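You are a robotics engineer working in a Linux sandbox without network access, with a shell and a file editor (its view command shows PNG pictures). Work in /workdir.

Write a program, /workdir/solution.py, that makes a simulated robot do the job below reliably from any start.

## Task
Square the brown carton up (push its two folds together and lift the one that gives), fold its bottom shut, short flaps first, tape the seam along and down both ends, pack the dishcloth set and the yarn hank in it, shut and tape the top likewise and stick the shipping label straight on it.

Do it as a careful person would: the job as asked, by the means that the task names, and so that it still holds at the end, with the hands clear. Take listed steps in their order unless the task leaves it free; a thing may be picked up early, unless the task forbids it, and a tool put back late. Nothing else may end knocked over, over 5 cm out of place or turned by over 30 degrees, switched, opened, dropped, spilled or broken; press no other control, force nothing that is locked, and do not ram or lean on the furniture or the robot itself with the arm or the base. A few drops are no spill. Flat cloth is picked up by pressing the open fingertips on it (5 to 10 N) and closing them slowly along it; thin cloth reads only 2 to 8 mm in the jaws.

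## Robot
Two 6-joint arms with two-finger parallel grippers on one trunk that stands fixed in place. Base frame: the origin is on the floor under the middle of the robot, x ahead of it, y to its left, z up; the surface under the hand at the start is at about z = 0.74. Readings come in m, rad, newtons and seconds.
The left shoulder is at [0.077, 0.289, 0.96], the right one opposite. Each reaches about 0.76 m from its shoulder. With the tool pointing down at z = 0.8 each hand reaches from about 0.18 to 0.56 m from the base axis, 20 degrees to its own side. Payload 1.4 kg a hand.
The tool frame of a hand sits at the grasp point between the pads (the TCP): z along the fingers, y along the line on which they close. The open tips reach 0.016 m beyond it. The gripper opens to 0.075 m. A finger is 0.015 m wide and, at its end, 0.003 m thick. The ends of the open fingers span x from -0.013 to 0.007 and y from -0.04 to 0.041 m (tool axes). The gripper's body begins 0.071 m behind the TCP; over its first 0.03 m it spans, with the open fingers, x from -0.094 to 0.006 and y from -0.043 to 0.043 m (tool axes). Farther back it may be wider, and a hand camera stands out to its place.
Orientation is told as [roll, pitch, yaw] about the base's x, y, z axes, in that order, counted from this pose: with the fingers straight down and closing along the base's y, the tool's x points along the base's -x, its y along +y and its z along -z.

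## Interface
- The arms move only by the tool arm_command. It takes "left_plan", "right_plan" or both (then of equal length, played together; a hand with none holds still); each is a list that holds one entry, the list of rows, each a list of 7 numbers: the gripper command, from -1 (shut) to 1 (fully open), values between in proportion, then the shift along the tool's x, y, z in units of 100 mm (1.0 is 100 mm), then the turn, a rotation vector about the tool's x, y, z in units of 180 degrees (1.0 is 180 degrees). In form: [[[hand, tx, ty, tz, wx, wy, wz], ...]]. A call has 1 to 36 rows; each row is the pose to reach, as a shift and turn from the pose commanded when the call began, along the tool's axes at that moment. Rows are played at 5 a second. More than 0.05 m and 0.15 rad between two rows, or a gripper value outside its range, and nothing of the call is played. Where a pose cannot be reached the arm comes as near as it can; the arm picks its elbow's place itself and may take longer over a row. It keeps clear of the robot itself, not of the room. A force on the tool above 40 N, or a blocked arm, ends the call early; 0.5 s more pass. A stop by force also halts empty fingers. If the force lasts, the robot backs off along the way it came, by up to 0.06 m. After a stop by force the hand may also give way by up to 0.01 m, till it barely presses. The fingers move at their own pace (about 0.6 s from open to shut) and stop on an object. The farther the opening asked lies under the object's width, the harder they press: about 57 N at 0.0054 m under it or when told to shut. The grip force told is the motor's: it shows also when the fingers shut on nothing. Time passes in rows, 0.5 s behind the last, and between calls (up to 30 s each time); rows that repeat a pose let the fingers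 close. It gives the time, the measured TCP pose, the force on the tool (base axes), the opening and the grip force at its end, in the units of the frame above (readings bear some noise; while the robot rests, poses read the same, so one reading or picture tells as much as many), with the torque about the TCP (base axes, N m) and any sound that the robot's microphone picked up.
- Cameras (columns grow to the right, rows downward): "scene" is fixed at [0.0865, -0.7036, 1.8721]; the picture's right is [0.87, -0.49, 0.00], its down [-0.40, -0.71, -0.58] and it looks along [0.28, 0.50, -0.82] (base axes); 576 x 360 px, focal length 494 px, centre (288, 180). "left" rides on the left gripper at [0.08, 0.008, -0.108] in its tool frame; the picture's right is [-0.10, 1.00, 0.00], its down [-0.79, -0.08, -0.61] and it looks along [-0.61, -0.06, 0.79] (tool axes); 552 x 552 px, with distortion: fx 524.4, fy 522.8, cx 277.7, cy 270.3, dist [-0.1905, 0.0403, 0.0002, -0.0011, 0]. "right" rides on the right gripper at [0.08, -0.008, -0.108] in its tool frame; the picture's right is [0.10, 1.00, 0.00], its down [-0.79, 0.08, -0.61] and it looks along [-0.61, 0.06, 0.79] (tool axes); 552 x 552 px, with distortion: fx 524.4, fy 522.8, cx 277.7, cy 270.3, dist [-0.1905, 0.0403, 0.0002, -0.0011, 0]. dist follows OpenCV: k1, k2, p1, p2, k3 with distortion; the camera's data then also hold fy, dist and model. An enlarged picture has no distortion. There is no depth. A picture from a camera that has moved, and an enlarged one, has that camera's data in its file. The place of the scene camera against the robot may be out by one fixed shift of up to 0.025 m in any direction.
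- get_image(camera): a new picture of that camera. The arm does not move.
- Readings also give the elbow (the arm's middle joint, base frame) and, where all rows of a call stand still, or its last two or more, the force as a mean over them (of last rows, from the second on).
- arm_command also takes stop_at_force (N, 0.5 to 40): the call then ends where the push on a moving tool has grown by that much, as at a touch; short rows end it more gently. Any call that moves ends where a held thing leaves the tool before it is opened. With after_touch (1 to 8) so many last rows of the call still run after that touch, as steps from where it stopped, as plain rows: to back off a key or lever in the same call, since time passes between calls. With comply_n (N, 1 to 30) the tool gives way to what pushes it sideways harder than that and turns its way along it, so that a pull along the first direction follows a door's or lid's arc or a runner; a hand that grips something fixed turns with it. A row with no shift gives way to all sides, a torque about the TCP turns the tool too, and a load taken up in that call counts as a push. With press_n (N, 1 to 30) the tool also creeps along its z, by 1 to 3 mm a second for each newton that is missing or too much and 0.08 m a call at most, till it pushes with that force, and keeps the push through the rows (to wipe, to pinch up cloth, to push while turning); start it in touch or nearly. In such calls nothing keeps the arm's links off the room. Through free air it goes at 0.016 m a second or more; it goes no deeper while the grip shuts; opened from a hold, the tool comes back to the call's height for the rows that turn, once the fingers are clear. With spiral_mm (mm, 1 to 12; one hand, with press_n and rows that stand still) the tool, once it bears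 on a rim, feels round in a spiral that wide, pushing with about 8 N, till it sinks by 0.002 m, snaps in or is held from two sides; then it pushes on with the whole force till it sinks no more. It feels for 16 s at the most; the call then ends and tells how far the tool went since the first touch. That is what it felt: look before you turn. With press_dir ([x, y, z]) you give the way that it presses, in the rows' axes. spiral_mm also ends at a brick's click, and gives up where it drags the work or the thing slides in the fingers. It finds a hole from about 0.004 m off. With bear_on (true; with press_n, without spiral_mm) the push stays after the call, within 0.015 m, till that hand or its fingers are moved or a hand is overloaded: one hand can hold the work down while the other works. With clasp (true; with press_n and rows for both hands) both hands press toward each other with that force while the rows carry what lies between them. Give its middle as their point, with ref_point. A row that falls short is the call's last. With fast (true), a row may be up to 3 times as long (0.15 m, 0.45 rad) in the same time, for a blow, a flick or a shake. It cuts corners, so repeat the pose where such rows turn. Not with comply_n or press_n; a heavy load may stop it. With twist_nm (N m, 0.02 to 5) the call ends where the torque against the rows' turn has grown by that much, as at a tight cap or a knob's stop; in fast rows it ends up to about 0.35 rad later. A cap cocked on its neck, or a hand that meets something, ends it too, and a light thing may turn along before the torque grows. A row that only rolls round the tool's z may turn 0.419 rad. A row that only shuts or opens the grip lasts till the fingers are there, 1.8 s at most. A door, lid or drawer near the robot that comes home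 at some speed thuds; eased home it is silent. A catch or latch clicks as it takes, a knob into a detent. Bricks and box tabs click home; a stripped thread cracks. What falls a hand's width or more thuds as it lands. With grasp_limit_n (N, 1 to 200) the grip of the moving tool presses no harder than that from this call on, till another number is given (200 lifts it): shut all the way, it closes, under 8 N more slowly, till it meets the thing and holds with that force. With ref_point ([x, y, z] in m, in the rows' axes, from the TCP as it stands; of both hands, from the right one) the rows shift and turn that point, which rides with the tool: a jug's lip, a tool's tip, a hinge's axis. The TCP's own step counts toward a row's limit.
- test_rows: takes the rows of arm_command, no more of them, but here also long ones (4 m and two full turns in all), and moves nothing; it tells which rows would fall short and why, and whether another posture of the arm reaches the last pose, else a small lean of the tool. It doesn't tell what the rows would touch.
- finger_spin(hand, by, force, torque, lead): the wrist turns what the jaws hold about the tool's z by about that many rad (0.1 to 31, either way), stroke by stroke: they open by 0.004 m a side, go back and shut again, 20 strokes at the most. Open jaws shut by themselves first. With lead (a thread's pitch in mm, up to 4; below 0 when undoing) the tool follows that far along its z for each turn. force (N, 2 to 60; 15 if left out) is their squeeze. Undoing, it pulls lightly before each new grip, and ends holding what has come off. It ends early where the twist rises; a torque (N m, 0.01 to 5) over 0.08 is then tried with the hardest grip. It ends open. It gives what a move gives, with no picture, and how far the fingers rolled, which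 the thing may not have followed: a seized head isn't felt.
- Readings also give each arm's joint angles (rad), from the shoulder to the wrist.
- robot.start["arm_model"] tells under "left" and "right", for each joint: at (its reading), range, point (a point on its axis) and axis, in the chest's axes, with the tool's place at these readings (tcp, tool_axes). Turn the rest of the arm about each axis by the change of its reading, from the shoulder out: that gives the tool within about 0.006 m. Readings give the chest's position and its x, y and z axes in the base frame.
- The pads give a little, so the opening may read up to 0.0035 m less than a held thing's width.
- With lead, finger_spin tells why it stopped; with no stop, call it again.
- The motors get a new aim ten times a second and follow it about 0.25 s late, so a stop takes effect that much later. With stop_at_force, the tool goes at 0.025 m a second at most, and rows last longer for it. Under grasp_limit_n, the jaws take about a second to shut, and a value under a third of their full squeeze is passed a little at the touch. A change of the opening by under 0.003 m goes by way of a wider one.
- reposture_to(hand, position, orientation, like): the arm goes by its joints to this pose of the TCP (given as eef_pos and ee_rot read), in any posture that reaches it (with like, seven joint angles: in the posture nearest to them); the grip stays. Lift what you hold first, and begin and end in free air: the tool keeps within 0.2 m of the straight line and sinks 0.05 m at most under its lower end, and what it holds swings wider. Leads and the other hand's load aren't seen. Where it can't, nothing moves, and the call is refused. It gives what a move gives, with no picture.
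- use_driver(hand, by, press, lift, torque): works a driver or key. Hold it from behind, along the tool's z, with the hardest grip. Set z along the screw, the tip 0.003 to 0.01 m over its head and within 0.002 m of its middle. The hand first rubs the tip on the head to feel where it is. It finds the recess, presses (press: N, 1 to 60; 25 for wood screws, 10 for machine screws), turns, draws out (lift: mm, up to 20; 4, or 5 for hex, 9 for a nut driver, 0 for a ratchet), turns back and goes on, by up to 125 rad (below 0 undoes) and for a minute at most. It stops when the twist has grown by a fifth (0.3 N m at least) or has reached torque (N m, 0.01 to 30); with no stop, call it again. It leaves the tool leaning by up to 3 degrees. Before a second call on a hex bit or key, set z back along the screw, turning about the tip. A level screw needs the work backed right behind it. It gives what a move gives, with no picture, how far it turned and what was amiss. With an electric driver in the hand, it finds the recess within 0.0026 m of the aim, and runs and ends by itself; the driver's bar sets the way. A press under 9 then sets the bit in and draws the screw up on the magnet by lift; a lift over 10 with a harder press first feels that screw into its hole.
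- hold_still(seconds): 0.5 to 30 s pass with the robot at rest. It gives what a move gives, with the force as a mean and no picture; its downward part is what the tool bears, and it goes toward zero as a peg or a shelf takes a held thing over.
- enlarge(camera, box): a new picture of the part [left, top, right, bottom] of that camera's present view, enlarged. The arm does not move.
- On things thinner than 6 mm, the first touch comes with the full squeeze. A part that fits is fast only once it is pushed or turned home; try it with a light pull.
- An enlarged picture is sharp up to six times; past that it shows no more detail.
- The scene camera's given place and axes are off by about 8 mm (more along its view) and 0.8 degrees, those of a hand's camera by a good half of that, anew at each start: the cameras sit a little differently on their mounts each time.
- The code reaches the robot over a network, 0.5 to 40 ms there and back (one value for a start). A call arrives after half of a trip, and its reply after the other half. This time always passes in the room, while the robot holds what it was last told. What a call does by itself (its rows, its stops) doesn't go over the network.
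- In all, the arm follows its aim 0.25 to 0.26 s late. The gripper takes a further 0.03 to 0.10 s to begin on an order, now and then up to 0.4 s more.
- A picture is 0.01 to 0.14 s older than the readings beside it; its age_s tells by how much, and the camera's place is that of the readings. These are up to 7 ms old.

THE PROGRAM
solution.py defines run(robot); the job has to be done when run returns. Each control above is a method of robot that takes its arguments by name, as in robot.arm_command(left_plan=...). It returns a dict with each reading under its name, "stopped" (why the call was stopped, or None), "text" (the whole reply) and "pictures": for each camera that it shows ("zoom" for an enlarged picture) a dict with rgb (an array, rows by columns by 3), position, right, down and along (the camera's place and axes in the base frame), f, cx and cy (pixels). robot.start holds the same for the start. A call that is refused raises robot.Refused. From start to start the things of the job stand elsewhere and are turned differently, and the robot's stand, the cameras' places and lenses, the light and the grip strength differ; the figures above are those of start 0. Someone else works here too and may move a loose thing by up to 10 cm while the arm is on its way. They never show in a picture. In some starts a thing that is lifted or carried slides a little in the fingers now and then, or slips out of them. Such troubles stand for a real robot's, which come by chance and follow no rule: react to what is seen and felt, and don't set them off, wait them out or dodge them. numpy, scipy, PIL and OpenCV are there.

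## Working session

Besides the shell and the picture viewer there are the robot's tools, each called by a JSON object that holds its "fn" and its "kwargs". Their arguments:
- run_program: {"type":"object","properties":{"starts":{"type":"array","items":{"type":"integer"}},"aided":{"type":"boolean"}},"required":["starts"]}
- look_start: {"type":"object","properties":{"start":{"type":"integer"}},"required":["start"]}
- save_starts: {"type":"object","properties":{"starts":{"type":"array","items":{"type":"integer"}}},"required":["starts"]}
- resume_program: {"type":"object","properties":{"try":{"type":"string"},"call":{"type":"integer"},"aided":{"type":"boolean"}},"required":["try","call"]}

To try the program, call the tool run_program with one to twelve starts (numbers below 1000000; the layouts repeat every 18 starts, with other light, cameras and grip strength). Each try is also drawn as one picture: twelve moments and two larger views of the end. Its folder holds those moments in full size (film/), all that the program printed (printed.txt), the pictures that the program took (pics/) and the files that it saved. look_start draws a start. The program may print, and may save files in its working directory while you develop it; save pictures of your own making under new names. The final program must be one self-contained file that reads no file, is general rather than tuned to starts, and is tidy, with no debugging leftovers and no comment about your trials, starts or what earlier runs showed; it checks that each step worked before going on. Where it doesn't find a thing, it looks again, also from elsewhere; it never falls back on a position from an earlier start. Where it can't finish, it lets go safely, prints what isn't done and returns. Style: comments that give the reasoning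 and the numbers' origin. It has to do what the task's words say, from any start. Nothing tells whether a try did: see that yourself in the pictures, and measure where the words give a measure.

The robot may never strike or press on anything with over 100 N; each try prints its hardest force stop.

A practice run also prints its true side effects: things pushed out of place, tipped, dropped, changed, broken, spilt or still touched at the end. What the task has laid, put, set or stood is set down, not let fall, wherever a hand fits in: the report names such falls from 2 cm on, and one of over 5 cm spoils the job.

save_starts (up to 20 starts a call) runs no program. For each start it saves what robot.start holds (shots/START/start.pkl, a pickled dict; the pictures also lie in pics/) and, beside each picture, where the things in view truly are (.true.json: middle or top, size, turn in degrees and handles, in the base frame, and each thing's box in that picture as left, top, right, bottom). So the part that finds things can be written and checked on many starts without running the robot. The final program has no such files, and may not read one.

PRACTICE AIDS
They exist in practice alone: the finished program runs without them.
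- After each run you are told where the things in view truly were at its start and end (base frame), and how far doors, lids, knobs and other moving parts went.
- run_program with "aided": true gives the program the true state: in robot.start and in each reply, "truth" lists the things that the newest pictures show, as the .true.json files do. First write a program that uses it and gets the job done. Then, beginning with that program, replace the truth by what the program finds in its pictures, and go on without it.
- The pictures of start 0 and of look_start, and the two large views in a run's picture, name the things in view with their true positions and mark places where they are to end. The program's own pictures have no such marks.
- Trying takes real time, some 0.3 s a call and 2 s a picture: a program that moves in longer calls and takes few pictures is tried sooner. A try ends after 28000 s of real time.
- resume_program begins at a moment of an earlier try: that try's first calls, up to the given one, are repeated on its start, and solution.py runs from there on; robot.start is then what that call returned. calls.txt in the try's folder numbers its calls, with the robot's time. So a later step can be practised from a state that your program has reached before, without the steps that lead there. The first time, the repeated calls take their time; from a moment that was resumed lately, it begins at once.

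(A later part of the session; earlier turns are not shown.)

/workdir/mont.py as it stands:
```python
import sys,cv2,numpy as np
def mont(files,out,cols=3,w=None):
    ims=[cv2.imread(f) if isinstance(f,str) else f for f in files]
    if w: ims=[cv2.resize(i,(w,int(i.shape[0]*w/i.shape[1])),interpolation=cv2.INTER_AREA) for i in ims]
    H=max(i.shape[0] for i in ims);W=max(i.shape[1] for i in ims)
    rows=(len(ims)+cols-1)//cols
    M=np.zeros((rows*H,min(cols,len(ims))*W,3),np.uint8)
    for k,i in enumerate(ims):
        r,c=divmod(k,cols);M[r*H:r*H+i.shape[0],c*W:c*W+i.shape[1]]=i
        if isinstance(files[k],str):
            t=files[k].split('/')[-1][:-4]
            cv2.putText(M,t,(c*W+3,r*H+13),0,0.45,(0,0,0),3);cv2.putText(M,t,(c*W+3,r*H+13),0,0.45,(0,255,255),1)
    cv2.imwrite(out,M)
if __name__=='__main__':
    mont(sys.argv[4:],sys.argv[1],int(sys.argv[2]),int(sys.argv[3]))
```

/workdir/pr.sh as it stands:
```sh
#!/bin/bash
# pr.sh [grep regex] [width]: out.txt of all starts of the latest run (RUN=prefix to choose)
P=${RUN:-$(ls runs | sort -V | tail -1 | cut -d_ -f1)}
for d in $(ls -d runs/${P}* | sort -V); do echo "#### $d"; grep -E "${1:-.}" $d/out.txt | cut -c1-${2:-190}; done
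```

```bash
cd /workdir && ls runs/067_start33 | head -80; cat src/8_tape.py
```

```text
cal.pkl
calls.txt
ck1
ck10
ck11
ck12
ck13
ck14
ck15
ck16
ck17
ck18
ck2
ck3
ck4
ck5
ck6
ck7
ck8
ck9
dbg_003_find_cart.jpg
dbg_003_find_cart.pkl
dbg_006_table.jpg
dbg_006_table.pkl
dbg_090_find_cart.jpg
dbg_090_find_cart.pkl
dbg_091_find_dish.jpg
dbg_091_find_dish.pkl
dbg_092_find_dish.jpg
dbg_092_find_dish.pkl
dbg_093_find_yarn.jpg
dbg_093_find_yarn.pkl
dbg_094_find_yarn.jpg
dbg_094_find_yarn.pkl
dbg_095_find_tape.jpg
dbg_095_find_tape.pkl
dbg_096_find_tape.jpg
dbg_096_find_tape.pkl
dbg_097_find_labe.jpg
dbg_097_find_labe.pkl
dbg_098_find_labe.jpg
dbg_098_find_labe.pkl
dbg_101_table.jpg
dbg_101_table.pkl
dbg_104_find_dish.jpg
dbg_104_find_dish.pkl
dbg_108_inhand.jpg
dbg_108_inhand.pkl
dbg_110_inhand.jpg
dbg_110_inhand.pkl
dbg_114_find_cart.jpg
dbg_114_find_cart.pkl
dbg_123_find_cart.jpg
dbg_123_find_cart.pkl
dbg_132_find_cart.jpg
dbg_132_find_cart.pkl
dbg_150_carton.jpg
dbg_150_carton.pkl
dbg_165_carton.jpg
dbg_165_carton.pkl
dbg_167_carton.jpg
dbg_167_carton.pkl
dbg_179_carton.jpg
dbg_179_carton.pkl
dbg_181_carton.jpg
dbg_181_carton.pkl
dbg_189_carton.jpg
dbg_189_carton.pkl
dbg_191_carton.jpg
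dbg_191_carton.pkl
dbg_222_carton.jpg
dbg_222_carton.pkl
dbg_233_carton.jpg
dbg_233_carton.pkl
dbg_252_carton.jpg
dbg_252_carton.pkl
dbg_254_carton.jpg
dbg_254_carton.pkl
dbg_265_carton.jpg
dbg_265_carton.pkl


# --------------------------------------------------------------- tape and label

def gun_way(skew=0, roll=0):
    """Down to the handle next to the roll, where the gun's weight has the least
    lever, and tilted so that the wrist stays above the robot's beam while taping.
    A wrist that cannot turn far enough takes it askew, and a hand that is close
    to the beam leans away from that; the jaws then set the gun straight."""
    line = at(0.038, 0, 0.029) @ rx(roll)
    return [line @ tool_at(0, 0, z - 0.008, spin=180 + skew) @ ry(13) for z in (HOVER, 0)]


GUN_HOLD, GUN_MIDDLE = gun_way()[-1], at(0.094, 0.017)
GUN_GRASP = Grasp([(abs(skew) / 12 + abs(roll) / 30, gun_way(skew, roll))
                   for skew, roll in product(range(0, -25, -4), range(-20, 6, 5))],
                  0.05, (0.017, 0.029), FULL_GRIP)
GUN_LOAD = Load(
    GUN, place_balls(inverse(GUN_HOLD), [
        (-0.048, 0, 0.029, 0.017), (-0.015, 0, 0.029, 0.017), (*ROLL, ROLL_RADIUS),
        (0.2, -0.02, 0.029, 0.03), (*ROLLER[:2], 0.012, 0.014), (*ROLLER[:2], 0.046, 0.014)]),
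    4.5, *apply(inverse(GUN_HOLD), [(0.096, 0.015, 0.025), ROLLER]))
TAPING_YAW = 56  # with the seam along the robot's y, the arms would cross
DOWN_THE_END = 0.058  # the leaflet shows the tape half way down the end walls
ON_WALL = END + ROLLER_RADIUS


class Taping:
    """Runs the gun from the right end wall over the seam to the left one,
    while the left hand holds first the flaps and then the carton."""

    def __init__(self, arms, bench, handling):
        self.arms, self.bench, self.handling = arms, bench, handling
        self.home, self.borrowed = at(), False  # the gun's

    def gun_at_home(self):
        off = inverse(self.home @ GUN_MIDDLE) @ self.bench.place[GUN] @ GUN_MIDDLE
        return apart(off, at()) < 0.04 and abs(yaw_of(off)) < 28

    def take_gun(self):
        """Taken from the side, the gun may sit crooked. It is then laid down
        a little clearer of the beam and taken again."""
        arms = self.arms
        for last in (False, True):
            hold = self.handling.take(GUN, GUN_GRASP)
            if not (self.borrowed or self.gun_at_home()):
                self.home = self.bench.place[GUN]
            arms.load[RIGHT], self.borrowed = GUN_LOAD, True
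            inhand(RIGHT, GUN, GUN_HOLD)  # dev
            arms.move({RIGHT: raised(arms.aim[RIGHT], HOVER)}, speed=0.06)
            if last or abs(hold[1, 2]) < 0.2:
                break
            self.put_gun_back()

    def put_gun_back(self):
        """Lay it where it was, as nearly as the wrist turns and the beam allows."""
        def poses(skew, ahead):
            frame = at(ahead) @ self.home @ GUN_MIDDLE @ rz(skew) @ inverse(GUN_MIDDLE)
            return [raised(frame @ GUN_HOLD, z) for z in (HOVER, 0)]

        arms, options = self.arms, product(range(0, -23, -2), (0, 0.014, 0.028))
        above, down = poses(*arms.choose(RIGHT, options, poses, GUN_GRASP.opening, ("table",),
                                         lambda skew, ahead: abs(skew) / 12 + 20 * ahead))
        arms.travel(RIGHT, above)
        inhand(RIGHT, GUN, GUN_HOLD)  # dev
        arms.move({RIGHT: down}, {RIGHT: (0, 0, -2)}, speed=0.05)
        self.handling.release(RIGHT, GUN_GRASP.opening)
        self.bench.note(GUN, down @ inverse(GUN_HOLD))
        arms.move({RIGHT: above})

    def return_gun(self):
        for _ in range(3):
            if self.arms.load[RIGHT].name == GUN:
                self.put_gun_back()
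            self.handling.line_up(GUN, GUN_GRASP)
            if self.gun_at_home():
                self.borrowed = False
                return
            self.take_gun()
        raise Setback("the gun does not lie where it was")

    @staticmethod
    def rolling(top, y, z, tilt=0):
        """The hand's pose with the roller at a place and the gun hanging above
        it, its handle tilted ahead."""
        return top @ at(0, y, z) @ rx(-tilt) @ rz(180) @ ry(90) @ inverse(at(*ROLLER)) @ GUN_HOLD

    @staticmethod
    def on_seam(top, rise=0.0):
        return top @ from_end(LEFT, 0, 0.07, rise, 38, camera=-1)

    @staticmethod
    def beside_seam(top, rise=0.0):
        return top @ from_end(LEFT, 0.056, 0.02, rise, 20, -25, camera=-1)

    def hold_shut(self, top):
        """Press both long flaps down. The fingers close as the points under
        them near each other, and end just outside the tape's width."""
        arms = self.arms
        arms.travel(LEFT, self.on_seam(top, 0.08), WIDE)
        self.bench.confirm_carton()
        for rise, force, opening in ((0.035, 2, WIDE), (0.015, 12, 0.064), (0, 16, 0.054)):
            arms.move({LEFT: self.on_seam(top, rise)}, {LEFT: (0, 0, -force)},
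                      {LEFT: opening}, speed=0.04)
            dbg('hold', arms.tips(LEFT, top), true())  # dev
        if abs(arms.tips(LEFT, top)[2]) > 0.016:
            raise Setback("the flaps did not lie flat")

    def off_seam(self, top):
        """How far the roller is beside the seam, since the tape only takes within
        0.012 m of it. The left camera looks along the seam at the hanging gun."""
        def profile(image, ys, zs):
            points = apply(top, corners(xs, ys, zs)).reshape(len(xs), -1, 3)
            return view.sample(image, points).mean(1)

        self.arms.travel(RIGHT, self.rolling(top, -ON_WALL - 0.03, 0.03))
        view, xs = self.bench.look(LEFT), np.arange(-50, 51) / 1000
        light = profile(view.light, np.r_[-0.08:-0.02:10j], (0,))
        orange = profile(view.red + view.yellow, (-ON_WALL - 0.02,), np.r_[0.025:0.05:6j])
        seam = xs[np.argmin(light + 9 * (abs(xs) > 0.02))]
        roller = xs[24 + np.convolve(orange, np.ones(49), "valid").argmax()]  # 48 mm of tape
        dbg('seam', seam, roller, np.median(light) - light[30:71].min()); snap('gun', view, (top, [corners((seam,), (-END, END), (0,)), corners((roller - TAPE, roller + TAPE), (-ON_WALL - 0.02,), (.025, .05))]))  # dev
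        if abs(roller - seam) > 0.025:
            raise Setback("the gun has turned in the fingers")
        return roller - seam

    def lay(self, top):
        arms, radius = self.arms, ROLLER_RADIUS
        track = top @ at(-self.off_seam(top) - 0.002)  # pressed on, it creeps away a little

        def roll(*stops, dwell=0.0):
            """Each stop is y, z, the tilt, and the push along y and z. The left
            hand pushes against it, so that the carton stands still."""
            arms.move({RIGHT: [self.rolling(track, *stop[:3]) for stop in stops]},
                      {RIGHT: [along(top, 0, *stop[3:]) for stop in stops],
                       LEFT: [along(top, 0, -0.6 * stop[3], -15) for stop in stops]},
                      speed=0.035, dwell=dwell)
            dbg('roll', stops[-1][1:], apply(inverse(top) @ arms.pose(RIGHT), GUN_LOAD.contact), top[:3, :3].T @ arms.reply['right_force'], arms.tips(LEFT, top))  # dev
            if apart(arms.pose(RIGHT), arms.aim[RIGHT]) > 0.028:
                raise Setback("the roller did not meet the carton where it should")

        arms.move({RIGHT: self.rolling(track, -ON_WALL - 0.02, -DOWN_THE_END)})
        roll((-ON_WALL, -DOWN_THE_END, 0, 0, 0), (-ON_WALL, -DOWN_THE_END, 0, 6, 0), dwell=0.6)
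        # The push is stored in the soft arm, so it has to be gone before an edge.
        roll((-ON_WALL, -0.016, 0, 6, 0), (-ON_WALL, -0.008, 0, 0, 0),
             (-ON_WALL, radius + 0.007, 0, 0, 0), (-END + 0.01, radius + 0.005, 0, 0, 0))
        roll((-END + 0.01, radius, 0, 0, -7), (-0.04, radius, 0, 2, -7))
        arms.move(push={LEFT: 0.0})
        arms.move({LEFT: [self.on_seam(top, 0.03), self.beside_seam(top, 0.03)]}, jaws={LEFT: 0})
        arms.move({LEFT: self.beside_seam(top)}, {LEFT: (0, 0, -15)}, speed=0.05)
        roll((0.02, radius, 15, 1, -7), (END - 0.035, radius, 54, 0, -7))
        roll((END - 0.008, radius, 54, 0, -6), (END, radius, 54, 0, -2),
             (ON_WALL, 0, 54, 0, 0), (ON_WALL, -0.02, 54, -2, 0))
        roll((ON_WALL, -0.02, 54, -8, 0), (ON_WALL, -DOWN_THE_END, 47, -8, -1))
        # Tilted back to 40 degrees or less, the gun sets its blade on the tape.
        arms.heard = ""
        for tilt in (30, 22):
            roll((ON_WALL + 0.004, -DOWN_THE_END, tilt, -6, 0))
            if "snap" in arms.heard:
                break
        roll((ON_WALL + 0.004, -DOWN_THE_END, 35, 0, 0), (ON_WALL + 0.02, -0.055, 38, 0, 0))
        arms.move(push={LEFT: 0.0})
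        arms.move({RIGHT: [self.rolling(top @ at(x), *stop) for x, *stop in (  # round the left arm
            (-0.02, ON_WALL + 0.025, -0.05, 40), (-0.045, ON_WALL + 0.025, 0.02, 38),
            (-0.05, ON_WALL, 0.07, 25))]}, speed=0.08)
        arms.move({LEFT: self.beside_seam(top, 0.06)})

    def covered(self, top):
        """Whether each hand's camera sees tape down its end wall and along its
        half of the seam: tape is a deeper orange than the board beside it."""
        arms, across, contrasts = self.arms, np.linspace(-0.07, 0.07, 29), []
        for hand, side in SIDE.items():
            arms.travel(hand, top @ from_end(hand, 0.02, 0.15, 0.05, 25, 15, -1), WIDE)
            view = self.bench.look(hand)
            lines = np.array([corners(across, (side * y,), (z,)) for y, z in (
                (END, -0.03), (END, -0.015), (0.095, 0), (0.055, 0), (0.015, 0))])
            orange = view.sample(view.red + view.yellow, apply(top, lines))
            contrasts += list(np.median(orange[:, abs(across) < 0.018], 1)
                              - np.percentile(orange[:, abs(across) > 0.038], 65, 1))
            snap('tape', view, (top, lines))  # dev
        dbg('tape', np.array(contrasts))  # dev
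        return True  # dev
        return min(contrasts) > 0.12


def label_hold(spin, lean=62):
    """One finger over and one under the edge that stands out of the feeder."""
    return tool_at(-LABEL_LONG + 0.001, 0, 0.002, lean=lean, spin=spin)


def label_way(spin):
    return [at(x, 0, LABEL_HIGH + z) @ label_hold(spin)
            for x, z in ((-0.035, 0.06), (-0.03, 0), (0, 0))]


LABEL_SHEET = corners((-LABEL_LONG, LABEL_LONG), (-LABEL_BROAD, LABEL_BROAD), (0,))
# For either way round that the hand may hold the label, the carton's turn at
# which the wrist can lay it lengthwise.
LABELLING_YAW = {-90: 0, 90: -27}


class Labelling:
    """Sticks the label on as the leaflet shows it: lengthwise, on the near
    half of the top."""

    def __init__(self, arms, bench, handling):
        self.arms, self.bench, self.handling = arms, bench, handling
        self.spin = None

    def plan(self, spot):
        """Choose which way round to hold the label. Returns where near a spot
        the carton has to stand for that, out of the hand's way to the feeder."""
        def poses(spin):
            return self.bench.place[LABEL] @ label_way(spin)

        arms, (block,) = self.arms, self.arms.room.pop(FLAT)
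        self.spin, = arms.choose(RIGHT, product(LABELLING_YAW), poses, 0.03, (LABEL, "arm"),
                                 lambda spin: spin / 400)
        arms.room[FLAT] = [block]
        balls = arms.bulk(RIGHT, joints_of(RIGHT, poses(self.spin))[0], 0.03)
        goals = [at(y=y) @ spot @ rz(LABELLING_YAW[self.spin]) for y in np.arange(0, 0.09, 0.02)]
        return max(goals, key=lambda goal: min(
            Block(goal, block.low, block.high).gap(balls).min(), 0.012))

    @property
    def place(self):
        return self.bench.carton @ at(-0.02, 0, TOP_UP) @ rz(90)

    def pressing(self, x, rise=0.0):
        half_turn = rz(-90 - yaw_of(self.bench.carton) / 2)  # spares the wrist
        return self.place @ at(x) @ half_turn @ from_end(LEFT, 0, 0, rise, 25, 15, -1)

    def skew_in_hand(self, rise):
        """How the hanging label is turned between the pads, which slope at 32
        degrees. Its weight bends it some 13 degrees more."""
        def sheet(droop):
            return [[apply(ry(droop) @ at(LABEL_LONG), LABEL_SHEET)]]

        view, pads = self.bench.look(LEFT), at(-LABEL_LONG) @ ry(32)
        frame, white = self.place @ at(z=rise) @ pads, view.colour("white")
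        seen, droop = view.fit(frame, sheet, [white], (13,))
        off = inverse(frame) @ seen
        dbg('skew', xy(off), droop, view.judge(seen, sheet(*droop)[0], white), true(LABEL), xy(self.bench.carton)); snap('held', view, (seen, sheet(*droop)[0]))  # dev
        if view.judge(seen, sheet(*droop)[0], white)[1] < 0.5:
            raise Setback("the label is not in the fingers")
        # A turn of under 3 degrees is within what the picture can tell.
        return pads @ rz(yaw_of(off) * (abs(yaw_of(off)) > 3)) @ inverse(pads)

    def take(self):
        arms, bench = self.arms, self.bench
        grasp = Grasp([(0, label_way(self.spin))], 0.03, (-1, 0.004), FULL_GRIP)
        hold = self.handling.take(LABEL, grasp)
        bench.note(LABEL, bench.place[LABEL])  # the feeder stays
        arms.move({RIGHT: bench.place[LABEL] @ at(-0.02, 0, 0.1) @ hold}, speed=0.05)
        arms.load[RIGHT] = Load(LABEL, [(0, 0, 0.065, 0.05)])

    def lay(self):
        """The right hand lowers the label till its far end lies on the top,
        and lets go once the left one has pressed that end on."""
        arms, bench, skew = self.arms, self.bench, at()

        def laying(x, rise):
            return self.place @ at(x, 0, rise) @ inverse(skew) @ label_hold(self.spin, 58)

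        arms.travel(LEFT, self.pressing(0.13, 0.1), WIDE)
        arms.travel(RIGHT, laying(0, 0.1))
        bench.confirm_carton()
        skew = self.skew_in_hand(0.1)
        arms.move({RIGHT: [laying(0, 0.1), laying(0, 0.018)]}, jaws={LEFT: 0.04}, speed=0.03)
        arms.move({LEFT: [self.pressing(0.03, 0.03), self.pressing(0.03)]},
                  {LEFT: [(0, 0, 0), (0, 0, -6)]}, speed=0.05, dwell=0.6)
        self.handling.release(RIGHT, 0.015)
        arms.move({RIGHT: [laying(-0.045, 0.033), laying(-0.07, 0.07)]}, speed=0.04)

    def press_on(self):
        arms = self.arms
        for x in (0.0, -0.04, 0.04):
            arms.move({LEFT: [arms.aim[LEFT], raised(arms.aim[LEFT], 0.025)]})
            arms.travel(LEFT, self.pressing(x, 0.025), 0.04)
            arms.move({LEFT: self.pressing(x)}, {LEFT: (0, 0, -8)}, speed=0.05, dwell=0.6)
        arms.move({LEFT: [arms.aim[LEFT], raised(arms.aim[LEFT], 0.06)]})

    def straight(self):
        """Whether the label lies flat on the top, in line with its edges."""
        self.bench.stand_back(self.arms.room[FLAT][0].points(4))
        view = self.bench.zoom(self.place[:3, 3], 0.35)
        white = view.colour("white")
        seen, _ = view.fit(self.place, lambda: [[LABEL_SHEET]], [white])
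        off = inverse(self.place) @ seen
        dbg('label', xy(inverse(self.place) @ seen), view.overlap(seen, [LABEL_SHEET], white), true(LABEL), true()); snap('label', view, (seen, [LABEL_SHEET]))  # dev
        return (view.judge(seen, [LABEL_SHEET], white)[1] > 0.75
                and apart(off, at()) < 0.03 and abs(yaw_of(off)) < 7)
```

```bash
cd /workdir && cat src/9_job.py; sed -n '/\[440\]/,$p' runs/067_start33/out.txt | cut -c1-260 | head -120; ls runs/067_start33 | grep -E 'tape|gun|held|label' | grep jpg
```

```text
# ------------------------------------------------------------------- the job

TRIES = 6  # for each step


def lack(distance, wanted):
    return max(wanted - distance, 0)


def near(frame, goal):
    return apart(frame, goal) < 0.02 and abs(yaw_of(inverse(goal) @ frame)) < 6


def facing(x, y):
    """A place for the carton, turned so that it spares both wrists alike."""
    return on_table(x, y, 75 * y)


class Job:
    def __init__(self, robot):
        self.arms = arms = Arms(robot)
        self.bench = bench = Bench(robot, arms)
        self.handling = Handling(arms, bench)
        self.carton = Carton(arms, bench)
        self.taping = Taping(arms, bench, self.handling)
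        self.labelling = Labelling(arms, bench, self.handling)
        self.spot = self.open_spot = self.flat_spot = None
        self.needed = []  # the room that the carton and the left hand need
        self.wall_angle = 0

    def steps(self):
        def shutting(face, height):
            return [(f"folding the {face}'s short flaps", partial(self.fold_short_flaps, height)),
                    (f"folding the {face}'s long flaps", partial(self.fold_long_flaps, height)),
                    (f"taping the {face}", partial(self.tape, height)),
                    ("putting the gun back", self.taping.return_gun),
                    (f"checking the {face}'s tape", partial(self.check_tape, height))]

        square = partial(tube, 90)
        bottom_up, top_up = partial(standing, BOTTOM_UP), partial(standing, TOP_UP)
        taped = partial(bottom_up, 90, 90, 90)
        return [
            ("finding the things", self.plan),
            ("squaring the carton up", self.square_up),
            ("turning it bottom up", partial(self.tumble, square, HINGE, bottom_up, TUBE)),
            *shutting("bottom", BOTTOM_UP),
            ("laying it on its side", partial(self.tumble, taped, TUBE, lying_shut, HINGE)),
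            ("turning it top up", partial(self.tumble, lying_shut, HINGE, top_up, TOP_UP / 2)),
            ("packing the dishcloth set", partial(self.pack, CLOTHS, -1)),
            ("packing the yarn hank", partial(self.pack, YARN, 1)),
            *shutting("top", TOP_UP),
            ("laying the label on", self.lay_label),
            ("pressing the label on", self.press_label)]

    def attempt(self, step):
        """Do a step. Each one begins with a look, so after a setback the hands
        only have to let go before it is done again."""
        for count in range(TRIES):
            try:
                if count:
                    self.let_go()
                return step()
            except Setback as setback:
                print("Setback:", setback)
                dbg('SETBACK', where_of(setback), setback, true())  # dev
        raise Setback("too many setbacks")

    def let_go(self):
        """Take the hands off the work and lay down what they hold."""
        for hand in (RIGHT, LEFT):
            self.arms.back_off(hand)
        self.handling.find_what_slipped()
        if self.arms.load[RIGHT].name == GUN:
            self.taping.put_gun_back()
        if self.arms.load[LEFT].name:
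            self.handling.set_down(self.needed)

    def _air(self, points, names=(GUN, LABEL, "leaflet")):
        return min(block.distance(points).min()
                   for name in names for block in self.arms.room[name])

    def _choose_spot(self):
        """Where the carton is to be shut and taped: as near as the table, the
        gun, the feeder and the leaflet allow to (0.42, -0.02), where both
        arms have the most to spare in their joints."""
        def cost(spot):
            point = spot[:3, 3]
            x, y, _ = point
            crowding = (lack(self._air(point, [GUN]), 0.16) + lack(self._air(point, [LABEL]), 0.2)
                        + lack(self._air(point, ["leaflet"]), 0.18) + lack(x, 0.42) / 2
                        + lack(x - self.bench.near_edge, 0.115))
            return 5 * crowding + np.hypot(x - 0.42, y + 0.02)
        spots = [facing(x, y) for x, y in product(
            np.arange(0.36, 0.52, 0.01), np.arange(-0.12, 0.13, 0.01))]
        self.spot = min(spots, key=cost)
        # To reach into it from above, the left arm needs it a little nearer.
        self.open_spot = facing(max(self.spot[0, 3] - 0.02, 0.395), max(self.spot[1, 3], 0.05))

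    def _choose_flat_spot(self):
        """Where the flat carton is to be opened: near the spot, with room for
        the right hand beside it."""
        outline = corners(np.r_[-TUBE:TUBE:7j], np.r_[FOLD:END:7j], (0,))

        def cost(frame):
            hand = self.carton.at_right_fold(frame, 10, 0, 0.02)
            gap = self.arms.gaps(RIGHT, joints_of(RIGHT, hand)[0], 0,
                                 (FLAT, CLOTHS, YARN, "table", "arm")).min()
            crowding = (lack(self._air(apply(frame, outline)), 0.025) + lack(gap, 0.02)
                        + lack(frame[0, 3] - self.bench.near_edge, 0.1))
            return 8 * crowding + apart(frame, at(y=0.08) @ self.spot)
        self.flat_spot = min((on_table(x, y) for x, y in product(
            np.arange(0.34, 0.53, 0.015), np.arange(-0.05, 0.25, 0.015))), key=cost)

    def plan(self):
        self.bench.survey()
        self._choose_spot()
        self._choose_flat_spot()
        dbg('spots', xy(self.spot), xy(self.open_spot), xy(self.flat_spot))  # dev

    def make_room(self, flat_spot):
        """Move the items out of the way of the carton and the left hand."""
        self.needed = [Block(self.spot, (-0.14, -0.14, 0), (0.14, 0.14, 0.1)),
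                       Block(self.open_spot, (-TUBE, -END, 0), (TUBE, 0.16, 0.1)),
                       Block(flat_spot, (-TUBE, FOLD, 0), (TUBE, 0.19, 0.1)),
                       Block(flat_spot, (-0.02, 0, 0), (0.1, 0.28, 0.1))]
        for name in (CLOTHS, YARN, CLOTHS):  # the first may have waited for the second's place
            points = self.arms.room[name][0].points(7)
            if min(block.distance(points).min() for block in self.needed) < 0.005:
                self.handling.take_item(name, ANY_GRASP)
                self.handling.set_down(self.needed)

    def square_up(self):
        for _ in range(12):
            if self.wall_angle > 20:
                _, self.wall_angle = self.bench.see_carton(self.wall_angle, tube=tube)
            if 78 < self.wall_angle < 102:
                self.bench.note_carton(self.bench.carton, tube(90))
                return
            if self.wall_angle > 20:
                self.make_room(self.bench.carton)
                self.wall_angle = self.carton.fold_over(self.wall_angle)
                continue
            self.make_room(self.flat_spot)
            self.bench.locate(FLAT)
            if near(self.bench.carton, self.flat_spot):
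                self.make_room(self.bench.carton)
                self.wall_angle = 30  # it may give, even if the push ends early
                self.wall_angle = self.carton.push_folds_together()
            else:
                self.carton.slide(self.flat_spot)
        raise Setback("the carton did not stay square")

    def tumble(self, before, height, after, new_height):
        """Turn the carton head over heels, from one shape to another."""
        for _ in range(3):
            if "after" in self.bench.see_carton(before=before, after=after):
                return
            self.carton.carry(self.open_spot, height, new_height)
            self.bench.note_carton(self.open_spot, after())
        raise Setback("the carton did not turn over")

    def bring(self, goal, height, **shapes):
        """Carry the standing carton to a frame, unless it is there; returns
        which of some shapes it has."""
        for _ in range(4):
            name, = self.bench.see_carton(**shapes)
            if near(self.bench.carton, goal):
                return name
            self.carton.carry(goal, height - 0.04)
            self.bench.note_carton(goal, self.bench.shape)
        raise Setback("the carton did not get to its place")

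    def fold_short_flaps(self, height):
        shapes = {"upright": partial(standing, height), "folded": partial(standing, height, 68)}
        self.bring(self.open_spot, height, **shapes)
        self.carton.fold_short_flaps(height)
        self.check_folded(shapes)

    def fold_long_flaps(self, height):
        shapes = {"upright": partial(standing, height, 68),
                  "begun": partial(standing, height, 85, 0, 40),
                  "folded": partial(standing, height, 87, 52, 52)}
        begun = self.bring(self.open_spot, height, **shapes) != "upright"
        self.carton.fold_long_flaps(height, begun)
        self.check_folded(shapes)

    def check_folded(self, shapes):
        self.bench.note_carton(self.bench.carton, shapes["folded"]())
        if "folded" not in self.bench.see_carton(**shapes):
            raise Setback("the flaps did not stay folded")

    def tape(self, height):
        self.bring(self.spot @ rz(TAPING_YAW), height)
        top = self.bench.carton @ at(z=height)
        self.taping.hold_shut(top)
        self.taping.take_gun()
        self.taping.lay(top)
        self.bench.note_carton(self.bench.carton, standing(height, 90, 90, 90))

    def check_tape(self, height):
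        self.bring(self.spot, height)
        if not self.taping.covered(self.bench.carton @ at(z=height)):
            self.tape(height)
            self.taping.return_gun()
            raise Setback("the tape had a gap, and another strip has been laid")

    def pack(self, name, side):
        self.bring(self.open_spot, TOP_UP)
        if name in self.arms.room:
            if not self.handling.within_reach(name, UPRIGHT_GRASP):
                self.handling.take_item(name, ANY_GRASP)
                self.handling.set_down([])
            self.handling.pack(name, side)
        if not self.handling.packed(side):
            self.bench.locate(name)
            raise Setback(f"the {name} does not lie in the carton")

    def lay_label(self):
        self.bring(self.labelling.plan(self.spot), TOP_UP)
        if self.arms.load[RIGHT].name != LABEL:
            self.labelling.take()
        self.labelling.lay()

    def press_label(self):
        self.labelling.press_on()
        self.bench.see_carton()
        if not self.labelling.straight():
            raise Setback("the label does not lie flat and straight")


def run(robot):
    job = Job(robot)
    steps = job.steps()
    try:
        while steps:
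            job.attempt(steps[0][1])
            del steps[0]
        print("The carton is packed, taped and labelled.")
    except (Setback, robot.Refused):
        print("Not done:", "; ".join(what for what, _ in steps))
        with suppress(Setback, robot.Refused):
            job.let_go()


[440] carton (0.408, 0.051, 6.7) noted [] iou 0.975 T mid(.407,.05,.792,6.7) fw[.483,.056,.792]-83 t90 wall 92 b[90,90,90,90] t[89,89,52,52]
[440]  choose carry:1707 l [25.0, -6.0, -1.0] spare 0.74 gap 0.030 beam 0.5s
[440]  choose carry:1707 r [20.0, 60.0, 1.0] spare 0.27 gap 0.027 tape gun 0.4s
[440] WARN route attempt:2191>tape:2322>bring:2298>carry:1712>travel:568 left carton -0.0007 ends -0.0007 32 1.3085
[444] confirm 0.97 seen 0.29
[446] clamp 0.2537 [-0.007  0.119  0.065] [ 0.005 -0.134  0.055]
[452] carton (0.428, -0.028, 57.8) noted [] iou 0.972 T mid(.427,-0.03,.792,58.4) fw[.469,.034,.792]-31 t90 wall 92 b[90,90,90,90] t[89,89,52,52]
[454] confirm 0.98 seen 0.92
[455] hold [-0.001  0.071  0.036] T mid(.427,-0.03,.792,58.4) fw[.469,.034,.792]-31 t90 wall 92 b[90,90,90,90] t[89,89,55,58]
[456] hold [-0.     0.069  0.013] T mid(.427,-0.03,.792,58.4) fw[.469,.034,.792]-31 t90 wall 92 b[90,90,90,90] t[90,90,90,89]
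[457] hold [0.001 0.069 0.008] T mid(.427,-0.03,.792,58.4) fw[.469,.034,.792]-31 t90 wall 92 b[90,90,90,90] t[90,90,90,90]
[457]  choose _best_way:1359 r [0.0, (0.038, 0.0, -0.0)] spare 0.17 gap 0.028 tape gun 0.1s
[459] find tape gun hand (0.423, -0.286, -62.2) ('T', [0.421, -0.284, 0.769], -62.4, 0, '')
[460] reach tape gun [-0.001  0.001 -0.   ]
[461] take tape gun 0.0218 (0.423, -0.286, -62.2) ('T', [0.42, -0.285, 0.769], -61.4, 0, '')
[462] inhand tape gun 0.0218 [92. 19. 32.] [-0.  1. 32.] 
[464] !! attempt:2191>tape:2326>lay:1964>off_seam:1951>travel:569>_run:410 stopped stopped in row 1 (right hand): the held thing left the tool; the commanded pose is now the measured one
[464] SETBACK tape:2326>lay:1964>off_seam:1951>travel:569 stopped in row 1 (right hand): the held thing left the tool; the commanded pose is now the measured one T fw[.475,.03,.792]-31 t90 wall 92 b[90,90,90,90] t[90,90,83,84]
[472] find tape gun scene (0.397, -0.303, -59.9) ('T', [0.395, -0.297, 0.769], -60.4, 0, 'old')
[473] find tape gun scene (0.396, -0.302, -60.2) ('T', [0.395, -0.297, 0.769], -60.4, 0, 'old')
[477] carton (0.433, -0.032, 57.8) noted [] iou 0.965 T mid(.432,-0.034,.792,58.5) fw[.474,.03,.792]-31 t90 wall 92 b[90,90,90,90] t[89,89,53,53]
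[479] confirm 0.97 seen 0.92
[480] hold [-0.001  0.069  0.035] T mid(.432,-0.034,.792,58.5) fw[.474,.03,.792]-31 t90 wall 92 b[90,90,90,90] t[89,89,56,59]
[481] hold [-0.001  0.068  0.012] T mid(.432,-0.034,.792,58.5) fw[.474,.03,.792]-31 t90 wall 92 b[90,90,90,90] t[90,90,90,90]
[482] hold [0.001 0.067 0.009] T mid(.432,-0.034,.792,58.4) fw[.474,.03,.792]-31 t90 wall 92 b[90,90,90,90] t[90,90,90,90]
[482]  choose _best_way:1359 r [0.0, (0.038, 0.0, -0.0)] spare 0.10 gap 0.028 tape gun 0.1s
[484] find tape gun hand (0.399, -0.303, -60.2) ('T', [0.395, -0.297, 0.769], -60.4, 0, '')
[485] reach tape gun [-0.002 -0.002 -0.001]
[486] take tape gun 0.0218 (0.399, -0.303, -60.2) ('T', [0.394, -0.298, 0.769], -59.4, 0, '')
[487] inhand tape gun 0.0218 [85. 19. 30.] [-8.  0. 30.] 
[490] seam -0.005 -0.002 0.5695
[492] !! attempt:2191>tape:2326>lay:1978>roll:1969>_run:410 heard rip
[492] roll (-0.058, 0, 6, 0) [-0.008 -0.125 -0.061] [ 0.237 -6.942 -4.7  ] [0.    0.066 0.01 ]
[493] !! attempt:2191>tape:2326>lay:1980>roll:1969>_run:410 heard snap, rip
[493] roll (0.017, 0, 0, 0) [-0.009 -0.096  0.013] [ 1.471 -2.147 -3.4  ] [-0.001  0.066  0.009]
[494] !! attempt:2191>tape:2326>lay:1982>roll:1969>_run:410 heard rip, rip, rip
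[494] roll (0.012, 0, 2, -7) [-0.008 -0.019  0.008] [ 2.195 -3.109  4.   ] [0.001 0.066 0.009]
[498] !! attempt:2191>tape:2326>lay:1986>roll:1969>_run:410 heard rip, rip, rip, rip
[499] !! attempt:2191>tape:2326>lay:1986>roll:1969>_run:421>_run:410 heard rip
[499] roll (0.012, 54, 0, -7) [-0.01   0.074  0.009] [ 0.627 -0.432  1.2  ] [0.056 0.029 0.007]
[500] !! attempt:2191>tape:2326>lay:1987>roll:1969>_run:410 heard rip
[500] roll (-0.02, 54, -2, 0) [-0.006  0.123 -0.019] [ 0.745  2.006 -2.8  ] [0.056 0.028 0.007]
[501] !! attempt:2191>tape:2326>lay:1989>roll:1969>_run:410 heard rip, rip
[501] roll (-0.058, 47, -8, -1) [-0.     0.124 -0.053] [ 0.888  6.469 -4.3  ] [0.055 0.028 0.007]
[502] !! attempt:2191>tape:2326>lay:1993>roll:1969>_run:410 heard snap, rip, snap
[502] roll (-0.058, 30, -6, 0) [-0.002  0.129 -0.056] [ 1.051  8.463 -4.3  ] [0.056 0.028 0.007]
[503] roll (-0.055, 38, 0, 0) [-0.008  0.147 -0.057] [-0.887 -1.031 -2.8  ] [0.056 0.029 0.006]
[507] == STEP 15 putting the gun back t 1066.8 cpu 90
[507]  choose put_gun_back:1897 r [0.0, 0.0] spare 0.20 gap 0.041 robot 0.1s
[509] inhand tape gun 0.0218 [87. 20. 29.] [-6.  1. 32.] 
[512]  choose _best_way:1359 r [0.0, (0.038, 0.0, -0.0)] spare 0.20 gap 0.028 tape gun 0.1s
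[514] find tape gun hand (0.423, -0.28, -62.7) ('T', [0.42, -0.275, 0.769], -62.4, 0, '')
[515] == STEP 16 checking the top's tape t 1079.0 cpu 91
[517] carton (0.433, -0.032, 58.0) noted [] iou 0.980 T mid(.432,-0.034,.792,58.7) fw[.475,.03,.792]-31 t90 wall 92 b[90,90,90,90] t[90,90,90,90]
[517]  choose carry:1707 l [30.0, -12.0, -1.0] spare 0.58 gap 0.030 beam 0.7s
[517]  choose carry:1707 r [15.0, 48.0, 1.0] spare 0.19 gap 0.022 tape gun 0.5s
[521] confirm 0.97 seen 0.11
[523] clamp 0.2505 [0.004 0.126 0.061] [-0.001 -0.125  0.061]
[529] carton (0.419, -0.018, 0.2) noted [] iou 0.978 T mid(.418,-0.018,.792,.5) fw[.496,-0.02,.792]-89 t90 wall 92 b[90,90,90,90] t[90,90,90,90]
[533] tape [ 0.628  0.583  0.367  0.181 -0.04   0.752  0.772  0.82   0.795  0.701]
[534] == STEP 17 laying the label on t 1132.7 cpu 97
[534]  choose plan:2052 r [90.0] spare 0.80 gap 0.029 robot 0.0s
[536] carton (0.42, -0.017, 0.4) noted [] iou 0.980 T mid(.418,-0.018,.792,.5) fw[.496,-0.02,.792]-89 t90 wall 92 b[90,90,90,90] t[90,90,90,90]
[536]  choose carry:1707 l [45.0, 24.0, 1.0] spare 0.32 gap 0.030 robot 0.6s
[536]  choose carry:1707 r [40.0, 0.0, -1.0] spare 0.63 gap 0.041 tape gun 0.7s
[539] confirm 0.97 seen 0.46
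[541] clamp 0.2353 [-0.004  0.117  0.062] [-0.006 -0.118  0.061]
[547] carton (0.422, -0.02, -25.8) noted [] iou 0.973 T fw[.489,-0.057,.792]-116 t90 wall 92 b[90,-,-,90] t[90,90,90,90]
[547]  choose _best_way:1359 r [0.0, (-0.056, 0.0, -90.0)] spare 0.80 gap 0.029 robot 0.0s
[549] find label hand (0.708, -0.271, -17.9) ('T', [0.713, -0.266, 0.815], -107.4, 0, '')
[550] reach label [-0.    -0.001  0.003]
[551] take label 0.0 (0.708, -0.271, -17.9) ('T', [0.715, -0.267, 0.823], -107.4, 0, '')
[555] confirm 0.97 seen 0.50
[556] skew (-0.001, 0.003, -7.6) [33.552] (np.float32(1.0), np.float32(0.9509115)) ('T', [0.395, -0.017, 0.904], -25.4, 45, '') (0.422, -0.02, -25.8)
[559] WARN reach attempt:2191>lay_label:2351>lay:2108 right [ 0.36  0.11  2.63 -0.37  0.83 -2.09] -0.0341
[561] == STEP 18 pressing the label on t 1208.9 cpu 105
[573] carton (0.425, -0.02, -26.1) noted [] iou 0.811 0.811 0.811 0.811 0.811 T mid(.424,-0.019,.792,-26.0) fw[.492,-0.056,.792]-116 t90 wall 92 b[90,90,90,90] t[90,90,90,90]
[574] label (-0.003, 0.012, 7.7) 0.9808 ('T', [0.394, -0.009, 0.845], -18.4, 0, '') T mid(.424,-0.019,.792,-26.0) fw[.492,-0.056,.792]-116 t90 wall 92 b[90,90,90,90] t[90,90,90,90]
[574] SETBACK press_label:2357 the label does not lie flat and straight T mid(.424,-0.019,.792,-26.0) fw[.492,-0.056,.792]-116 t90 wall 92 b[90,90,90,90] t[90,90,90,90]
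[589] carton (0.425, -0.02, -25.7) noted [] iou 0.812 0.812 0.812 0.811 0.812 T mid(.424,-0.019,.792,-26.0) fw[.492,-0.056,.792]-116 t90 wall 92 b[90,90,90,90] t[90,90,90,90]
[590] label (-0.003, 0.012, 7.4) 0.9787 ('T', [0.394, -0.009, 0.845], -18.4, 0, '') T mid(.424,-0.019,.792,-26.0) fw[.492,-0.056,.792]-116 t90 wall 92 b[90,90,90,90] t[90,90,90,90]
[590] SETBACK press_label:2357 the label does not lie flat and straight T mid(.424,-0.019,.792,-26.0) fw[.492,-0.056,.792]-116 t90 wall 92 b[90,90,90,90] t[90,90,90,90]
[605] carton (0.425, -0.02, -25.7) noted [] iou 0.812 0.812 0.812 0.812 0.812 T mid(.424,-0.019,.792,-25.8) fw[.492,-0.056,.792]-116 t90 wall 92 b[90,90,90,90] t[90,90,90,90]
[606] label (-0.002, 0.012, 7.3) 0.9798 ('T', [0.394, -0.009, 0.845], -18.4, 0, '') T mid(.424,-0.019,.792,-25.8) fw[.492,-0.056,.792]-116 t90 wall 92 b[90,90,90,90] t[90,90,90,90]
[606] SETBACK press_label:2357 the label does not lie flat and straight T mid(.424,-0.019,.792,-25.8) fw[.492,-0.056,.792]-116 t90 wall 92 b[90,90,90,90] t[90,90,90,90]
[621] carton (0.425, -0.02, -25.7) noted [] iou 0.812 0.812 0.812 0.812 0.812 T mid(.424,-0.02,.792,-25.9) fw[.492,-0.056,.792]-116 t90 wall 92 b[90,90,90,90] t[90,90,90,90]
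[622] label (-0.003, 0.012, 7.3) 0.9792 ('T', [0.394, -0.009, 0.845], -18.4, 0, '') T mid(.424,-0.02,.792,-25.9) fw[.492,-0.056,.792]-116 t90 wall 92 b[90,90,90,90] t[90,90,90,90]
[622] SETBACK press_label:2357 the label does not lie flat and straight T mid(.424,-0.02,.792,-25.9) fw[.492,-0.056,.792]-116 t90 wall 92 b[90,90,90,90] t[90,90,90,90]
[637] carton (0.425, -0.02, -25.7) noted [] iou 0.811 0.811 0.811 0.811 0.812 T mid(.424,-0.02,.792,-25.9) fw[.492,-0.056,.792]-116 t90 wall 92 b[90,90,90,90] t[90,90,90,90]
[638] label (-0.003, 0.012, 7.4) 0.9795 ('T', [0.394, -0.009, 0.845], -18.4, 0, '') T mid(.424,-0.02,.792,-25.9) fw[.492,-0.056,.792]-116 t90 wall 92 b[90,90,90,90] t[90,90,90,90]
[638] SETBACK press_label:2357 the label does not lie flat and straight T mid(.424,-0.02,.792,-25.9) fw[.492,-0.056,.792]-116 t90 wall 92 b[90,90,90,90] t[90,90,90,90]
[653] carton (0.425, -0.02, -25.6) noted [] iou 0.811 0.811 0.811 0.811 0.811 T mid(.424,-0.02,.792,-25.9) fw[.492,-0.056,.792]-116 t90 wall 92 b[90,90,90,90] t[90,90,90,90]
[654] label (-0.003, 0.012, 7.2) 0.9788 ('T', [0.394, -0.009, 0.845], -18.4, 0, '') T mid(.424,-0.02,.792,-25.9) fw[.492,-0.056,.792]-116 t90 wall 92 b[90,90,90,90] t[90,90,90,90]
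[654] SETBACK press_label:2357 the label does not lie flat and straight T mid(.424,-0.02,.792,-25.9) fw[.492,-0.056,.792]-116 t90 wall 92 b[90,90,90,90] t[90,90,90,90]
[654] == FAILED Setback('too many setbacks') T mid(.424,-0.02,.792,-25.9) fw[.492,-0.056,.792]-116 t90 wall 92 b[90,90,90,90] t[90,90,90,90] 
dbg_095_find_tape.jpg
dbg_096_find_tape.jpg
dbg_272_find_tape.jpg
dbg_278_gun.jpg
dbg_302_find_tape.jpg
dbg_318_tape.jpg
dbg_320_tape.jpg
dbg_459_find_tape.jpg
dbg_472_find_tape.jpg
dbg_473_find_tape.jpg
dbg_484_find_tape.jpg
dbg_490_gun.jpg
dbg_514_find_tape.jpg
dbg_531_tape.jpg
dbg_533_tape.jpg
dbg_556_held.jpg
dbg_574_label.jpg
dbg_590_label.jpg
dbg_606_label.jpg
dbg_622_label.jpg
dbg_638_label.jpg
dbg_654_label.jpg
```

```bash
cd /workdir && rm -f v/a.png; R=runs/067_start33; python3 mont.py v/a.png 3 520 $R/dbg_531_tape.jpg $R/dbg_533_tape.jpg $R/dbg_318_tape.jpg $R/dbg_556_held.jpg $R/dbg_574_label.jpg runs/067_start31/dbg_*_held.jpg; RUN=067 ./pr.sh '\] skew |\] label |take label' 220 | awk '!/\] label/ || !s[$0~/####/]++ || 1' | grep -v '^\[\(59\|6[0-9]\)[0-9]\] label' | cut -c1-200
```

```text
#### runs/067_start19
[470] take label 0.0 (0.565, -0.476, 32.9) ('T', [0.566, -0.481, 0.823], -57.0, 0, '')
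[475] skew (0.003, -0.003, 0.0) [7.601] (np.float32(1.0), np.float32(0.97291297)) ('T', [0.396, -0.031, 0.902], -5.0, 45, '') (0.416, -0.019, -4.3)
[494] label (0.001, -0.003, -1.2) 0.9744 ('T', [0.398, -0.022, 0.847], -5.0, 1, '') T mid(.416,-0.02,.792,-3.8) fw[.494,-0.025,.792]-94 t90 wall 90 b[90,90,90,90] t[90,90,89,90]
#### runs/067_start20
[462] take label 0.0004 (0.473, -0.363, 12.5) ('T', [0.476, -0.367, 0.823], -77.4, 0, '')
[467] skew (-0.001, 0.004, -0.4) [3.795] (np.float32(1.0), np.float32(0.9808539)) ('T', [0.394, -0.033, 0.91], -5.4, 44, '') (0.42, -0.021, -5.6)
[486] label (-0.004, 0.007, 0.2) 0.986 ('T', [0.392, -0.024, 0.845], -5.4, 0, '') T mid(.42,-0.022,.792,-5.9) fw[.496,-0.03,.792]-95 t90 wall 90 b[90,-,-,90] t[90,90,90,90]
#### runs/067_start21
[474] take label 0.0002 (0.429, -0.448, 10.0) ('T', [0.434, -0.449, 0.823], -79.9, 0, '')
[479] skew (0.005, -0.0, 0.5) [4.957] (np.float32(1.0), np.float32(0.98541677)) ('T', [0.404, -0.023, 0.905], -2.9, 45, '') (0.425, -0.015, -1.9)
[498] label (-0.001, 0.001, -0.2) 0.9806 ('T', [0.404, -0.014, 0.845], -2.9, 0, '') T mid(.424,-0.015,.792,-2.0) fw[.501,-0.018,.792]-92 t90 wall 90 b[90,-,-,-] t[90,90,90,90]
#### runs/067_start22
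[485] take label 0.0004 (0.588, -0.262, 0.1) ('T', [0.588, -0.259, 0.823], -91.1, 0, '')
[490] skew (-0.005, 0.0, -1.6) [4.621] (np.float32(1.0), np.float32(0.96599823)) ('T', [0.412, -0.002, 0.909], -1.1, 45, '') (0.43, 0.014, 0.6)
[509] label (-0.004, -0.002, -1.6) 0.9839 ('T', [0.411, 0.005, 0.845], -1.1, 0, '') T mid(.43,.011,.792,.5) fw[.507,.012,.792]-89 t90 wall 90 b[90,-,90,90] t[90,90,90,90]
#### runs/067_start27
[523] take label 0.0002 (0.589, -0.262, -26.4) ('T', [0.601, -0.276, 0.823], -114.3, 0, '')
[528] skew (0.007, 0.0, 0.8) [7.437] (np.float32(1.0), np.float32(0.96622676)) ('T', [0.396, 0.039, 0.902], -25.3, 44, '') (0.425, 0.051, -28.1)
[547] label (0.002, 0.008, 1.7) 0.9725 ('T', [0.403, 0.049, 0.845], -26.3, 0, '') T mid(.426,.034,.792,-28.3) fw[.494,-0.003,.792]-118 t90 wall 90 b[90,-,90,90] t[90,90,90,90]
#### runs/067_start29
[471] take label 0.0002 (0.55, -0.255, -8.5) ('T', [0.552, -0.253, 0.823], -99.4, 0, '')
[476] skew (-0.002, 0.001, -1.8) [5.691] (np.float32(1.0), np.float32(0.97060174)) ('T', [0.399, -0.024, 0.904], -2.4, 45, '') (0.421, -0.008, -1.5)
[494] label (-0.007, -0.0, -1.1) 0.9878 ('T', [0.399, -0.015, 0.845], -2.4, 0, '') T mid(.419,-0.009,.792,-2.1) fw[.496,-0.011,.792]-91 t90 wall 90 b[90,-,90,90] t[90,90,90,90]
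#### runs/067_start30
[477] take label 0.0004 (0.545, -0.308, 18.8) ('T', [0.547, -0.308, 0.823], -70.9, 0, '')
[482] skew (-0.002, -0.001, -1.2) [7.94] (np.float32(1.0), np.float32(0.9679661)) ('T', [0.404, -0.022, 0.906], -3.9, 45, '') (0.423, -0.007, -2.8)
[501] label (-0.006, -0.001, -1.2) 0.9684 ('T', [0.403, -0.014, 0.845], -3.9, 0, '') T mid(.422,-0.008,.792,-2.6) fw[.499,-0.012,.792]-92 t90 wall 90 b[90,90,90,90] t[90,90,90,90]
#### runs/067_start31
[515] take label 0.0 (0.691, -0.29, -3.0) ('T', [0.697, -0.288, 0.823], -93.4, 0, '')
[520] skew (0.002, -0.0, -9.6) [40.383] (np.float32(1.0), np.float32(0.94475216)) ('T', [0.418, -0.024, 0.906], -29.4, 45, '') (0.448, -0.022, -29.1)
[542] label (-0.004, 0.01, 8.1) 0.983 ('T', [0.42, -0.014, 0.845], -20.4, 0, '') T mid(.448,-0.024,.792,-28.4) fw[.516,-0.06,.792]-118 t90 wall 90 b[90,-,90,90] t[90,90,90,90]
[561] label (-0.004, 0.01, 7.9) 0.9801 ('T', [0.42, -0.014, 0.845], -20.4, 0, '') T mid(.448,-0.024,.792,-28.4) fw[.516,-0.06,.792]-118 t90 wall 90 b[90,-,90,90] t[90,90,90,90]
[578] label (-0.004, 0.009, 8.0) 0.9828 ('T', [0.42, -0.014, 0.845], -20.4, 0, '') T mid(.448,-0.024,.792,-28.4) fw[.516,-0.06,.792]-118 t90 wall 90 b[90,-,90,90] t[90,90,90,90]
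#### runs/067_start32
[505] take label 0.0002 (0.44, -0.315, -19.8) ('T', [0.442, -0.312, 0.823], -110.5, 0, '')
[510] skew (-0.003, -0.004, -0.7) [7.095] (np.float32(1.0), np.float32(0.9638152)) ('T', [0.388, -0.021, 0.907], -29.5, 44, '') (0.412, -0.017, -28.8)
[528] label (-0.006, -0.0, -0.3) 0.9786 ('T', [0.392, -0.012, 0.845], -29.5, 0, '') T mid(.412,-0.016,.792,-28.9) fw[.479,-0.054,.792]-120 t90 wall 90 b[90,90,90,90] t[90,90,90,90]
#### runs/067_start33
[551] take label 0.0 (0.708, -0.271, -17.9) ('T', [0.715, -0.267, 0.823], -107.4, 0, '')
[556] skew (-0.001, 0.003, -7.6) [33.552] (np.float32(1.0), np.float32(0.9509115)) ('T', [0.395, -0.017, 0.904], -25.4, 45, '') (0.422, -0.02, -25.8)
[574] label (-0.003, 0.012, 7.7) 0.9808 ('T', [0.394, -0.009, 0.845], -18.4, 0, '') T mid(.424,-0.019,.792,-26.0) fw[.492,-0.056,.792]-116 t90 wall 92 b[90,90,90,90] t[90,90,90,90]
#### runs/067_start35
[489] take label 0.0002 (0.525, -0.209, -30.2) ('T', [0.526, -0.208, 0.823], -120.8, 0, '')
[494] skew (-0.001, 0.0, -0.2) [8.78] (np.float32(1.0), np.float32(0.94333476)) ('T', [0.39, 0.118, 0.904], -22.8, 45, '') (0.418, 0.123, -23.9)
[513] label (-0.003, 0.008, 0.7) 0.9589 ('T', [0.393, 0.127, 0.845], -22.8, 0, '') T mid(.42,.122,.792,-23.9) fw[.489,.091,.792]-114 t90 wall 90 b[90,-,90,90] t[90,90,90,90]
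```

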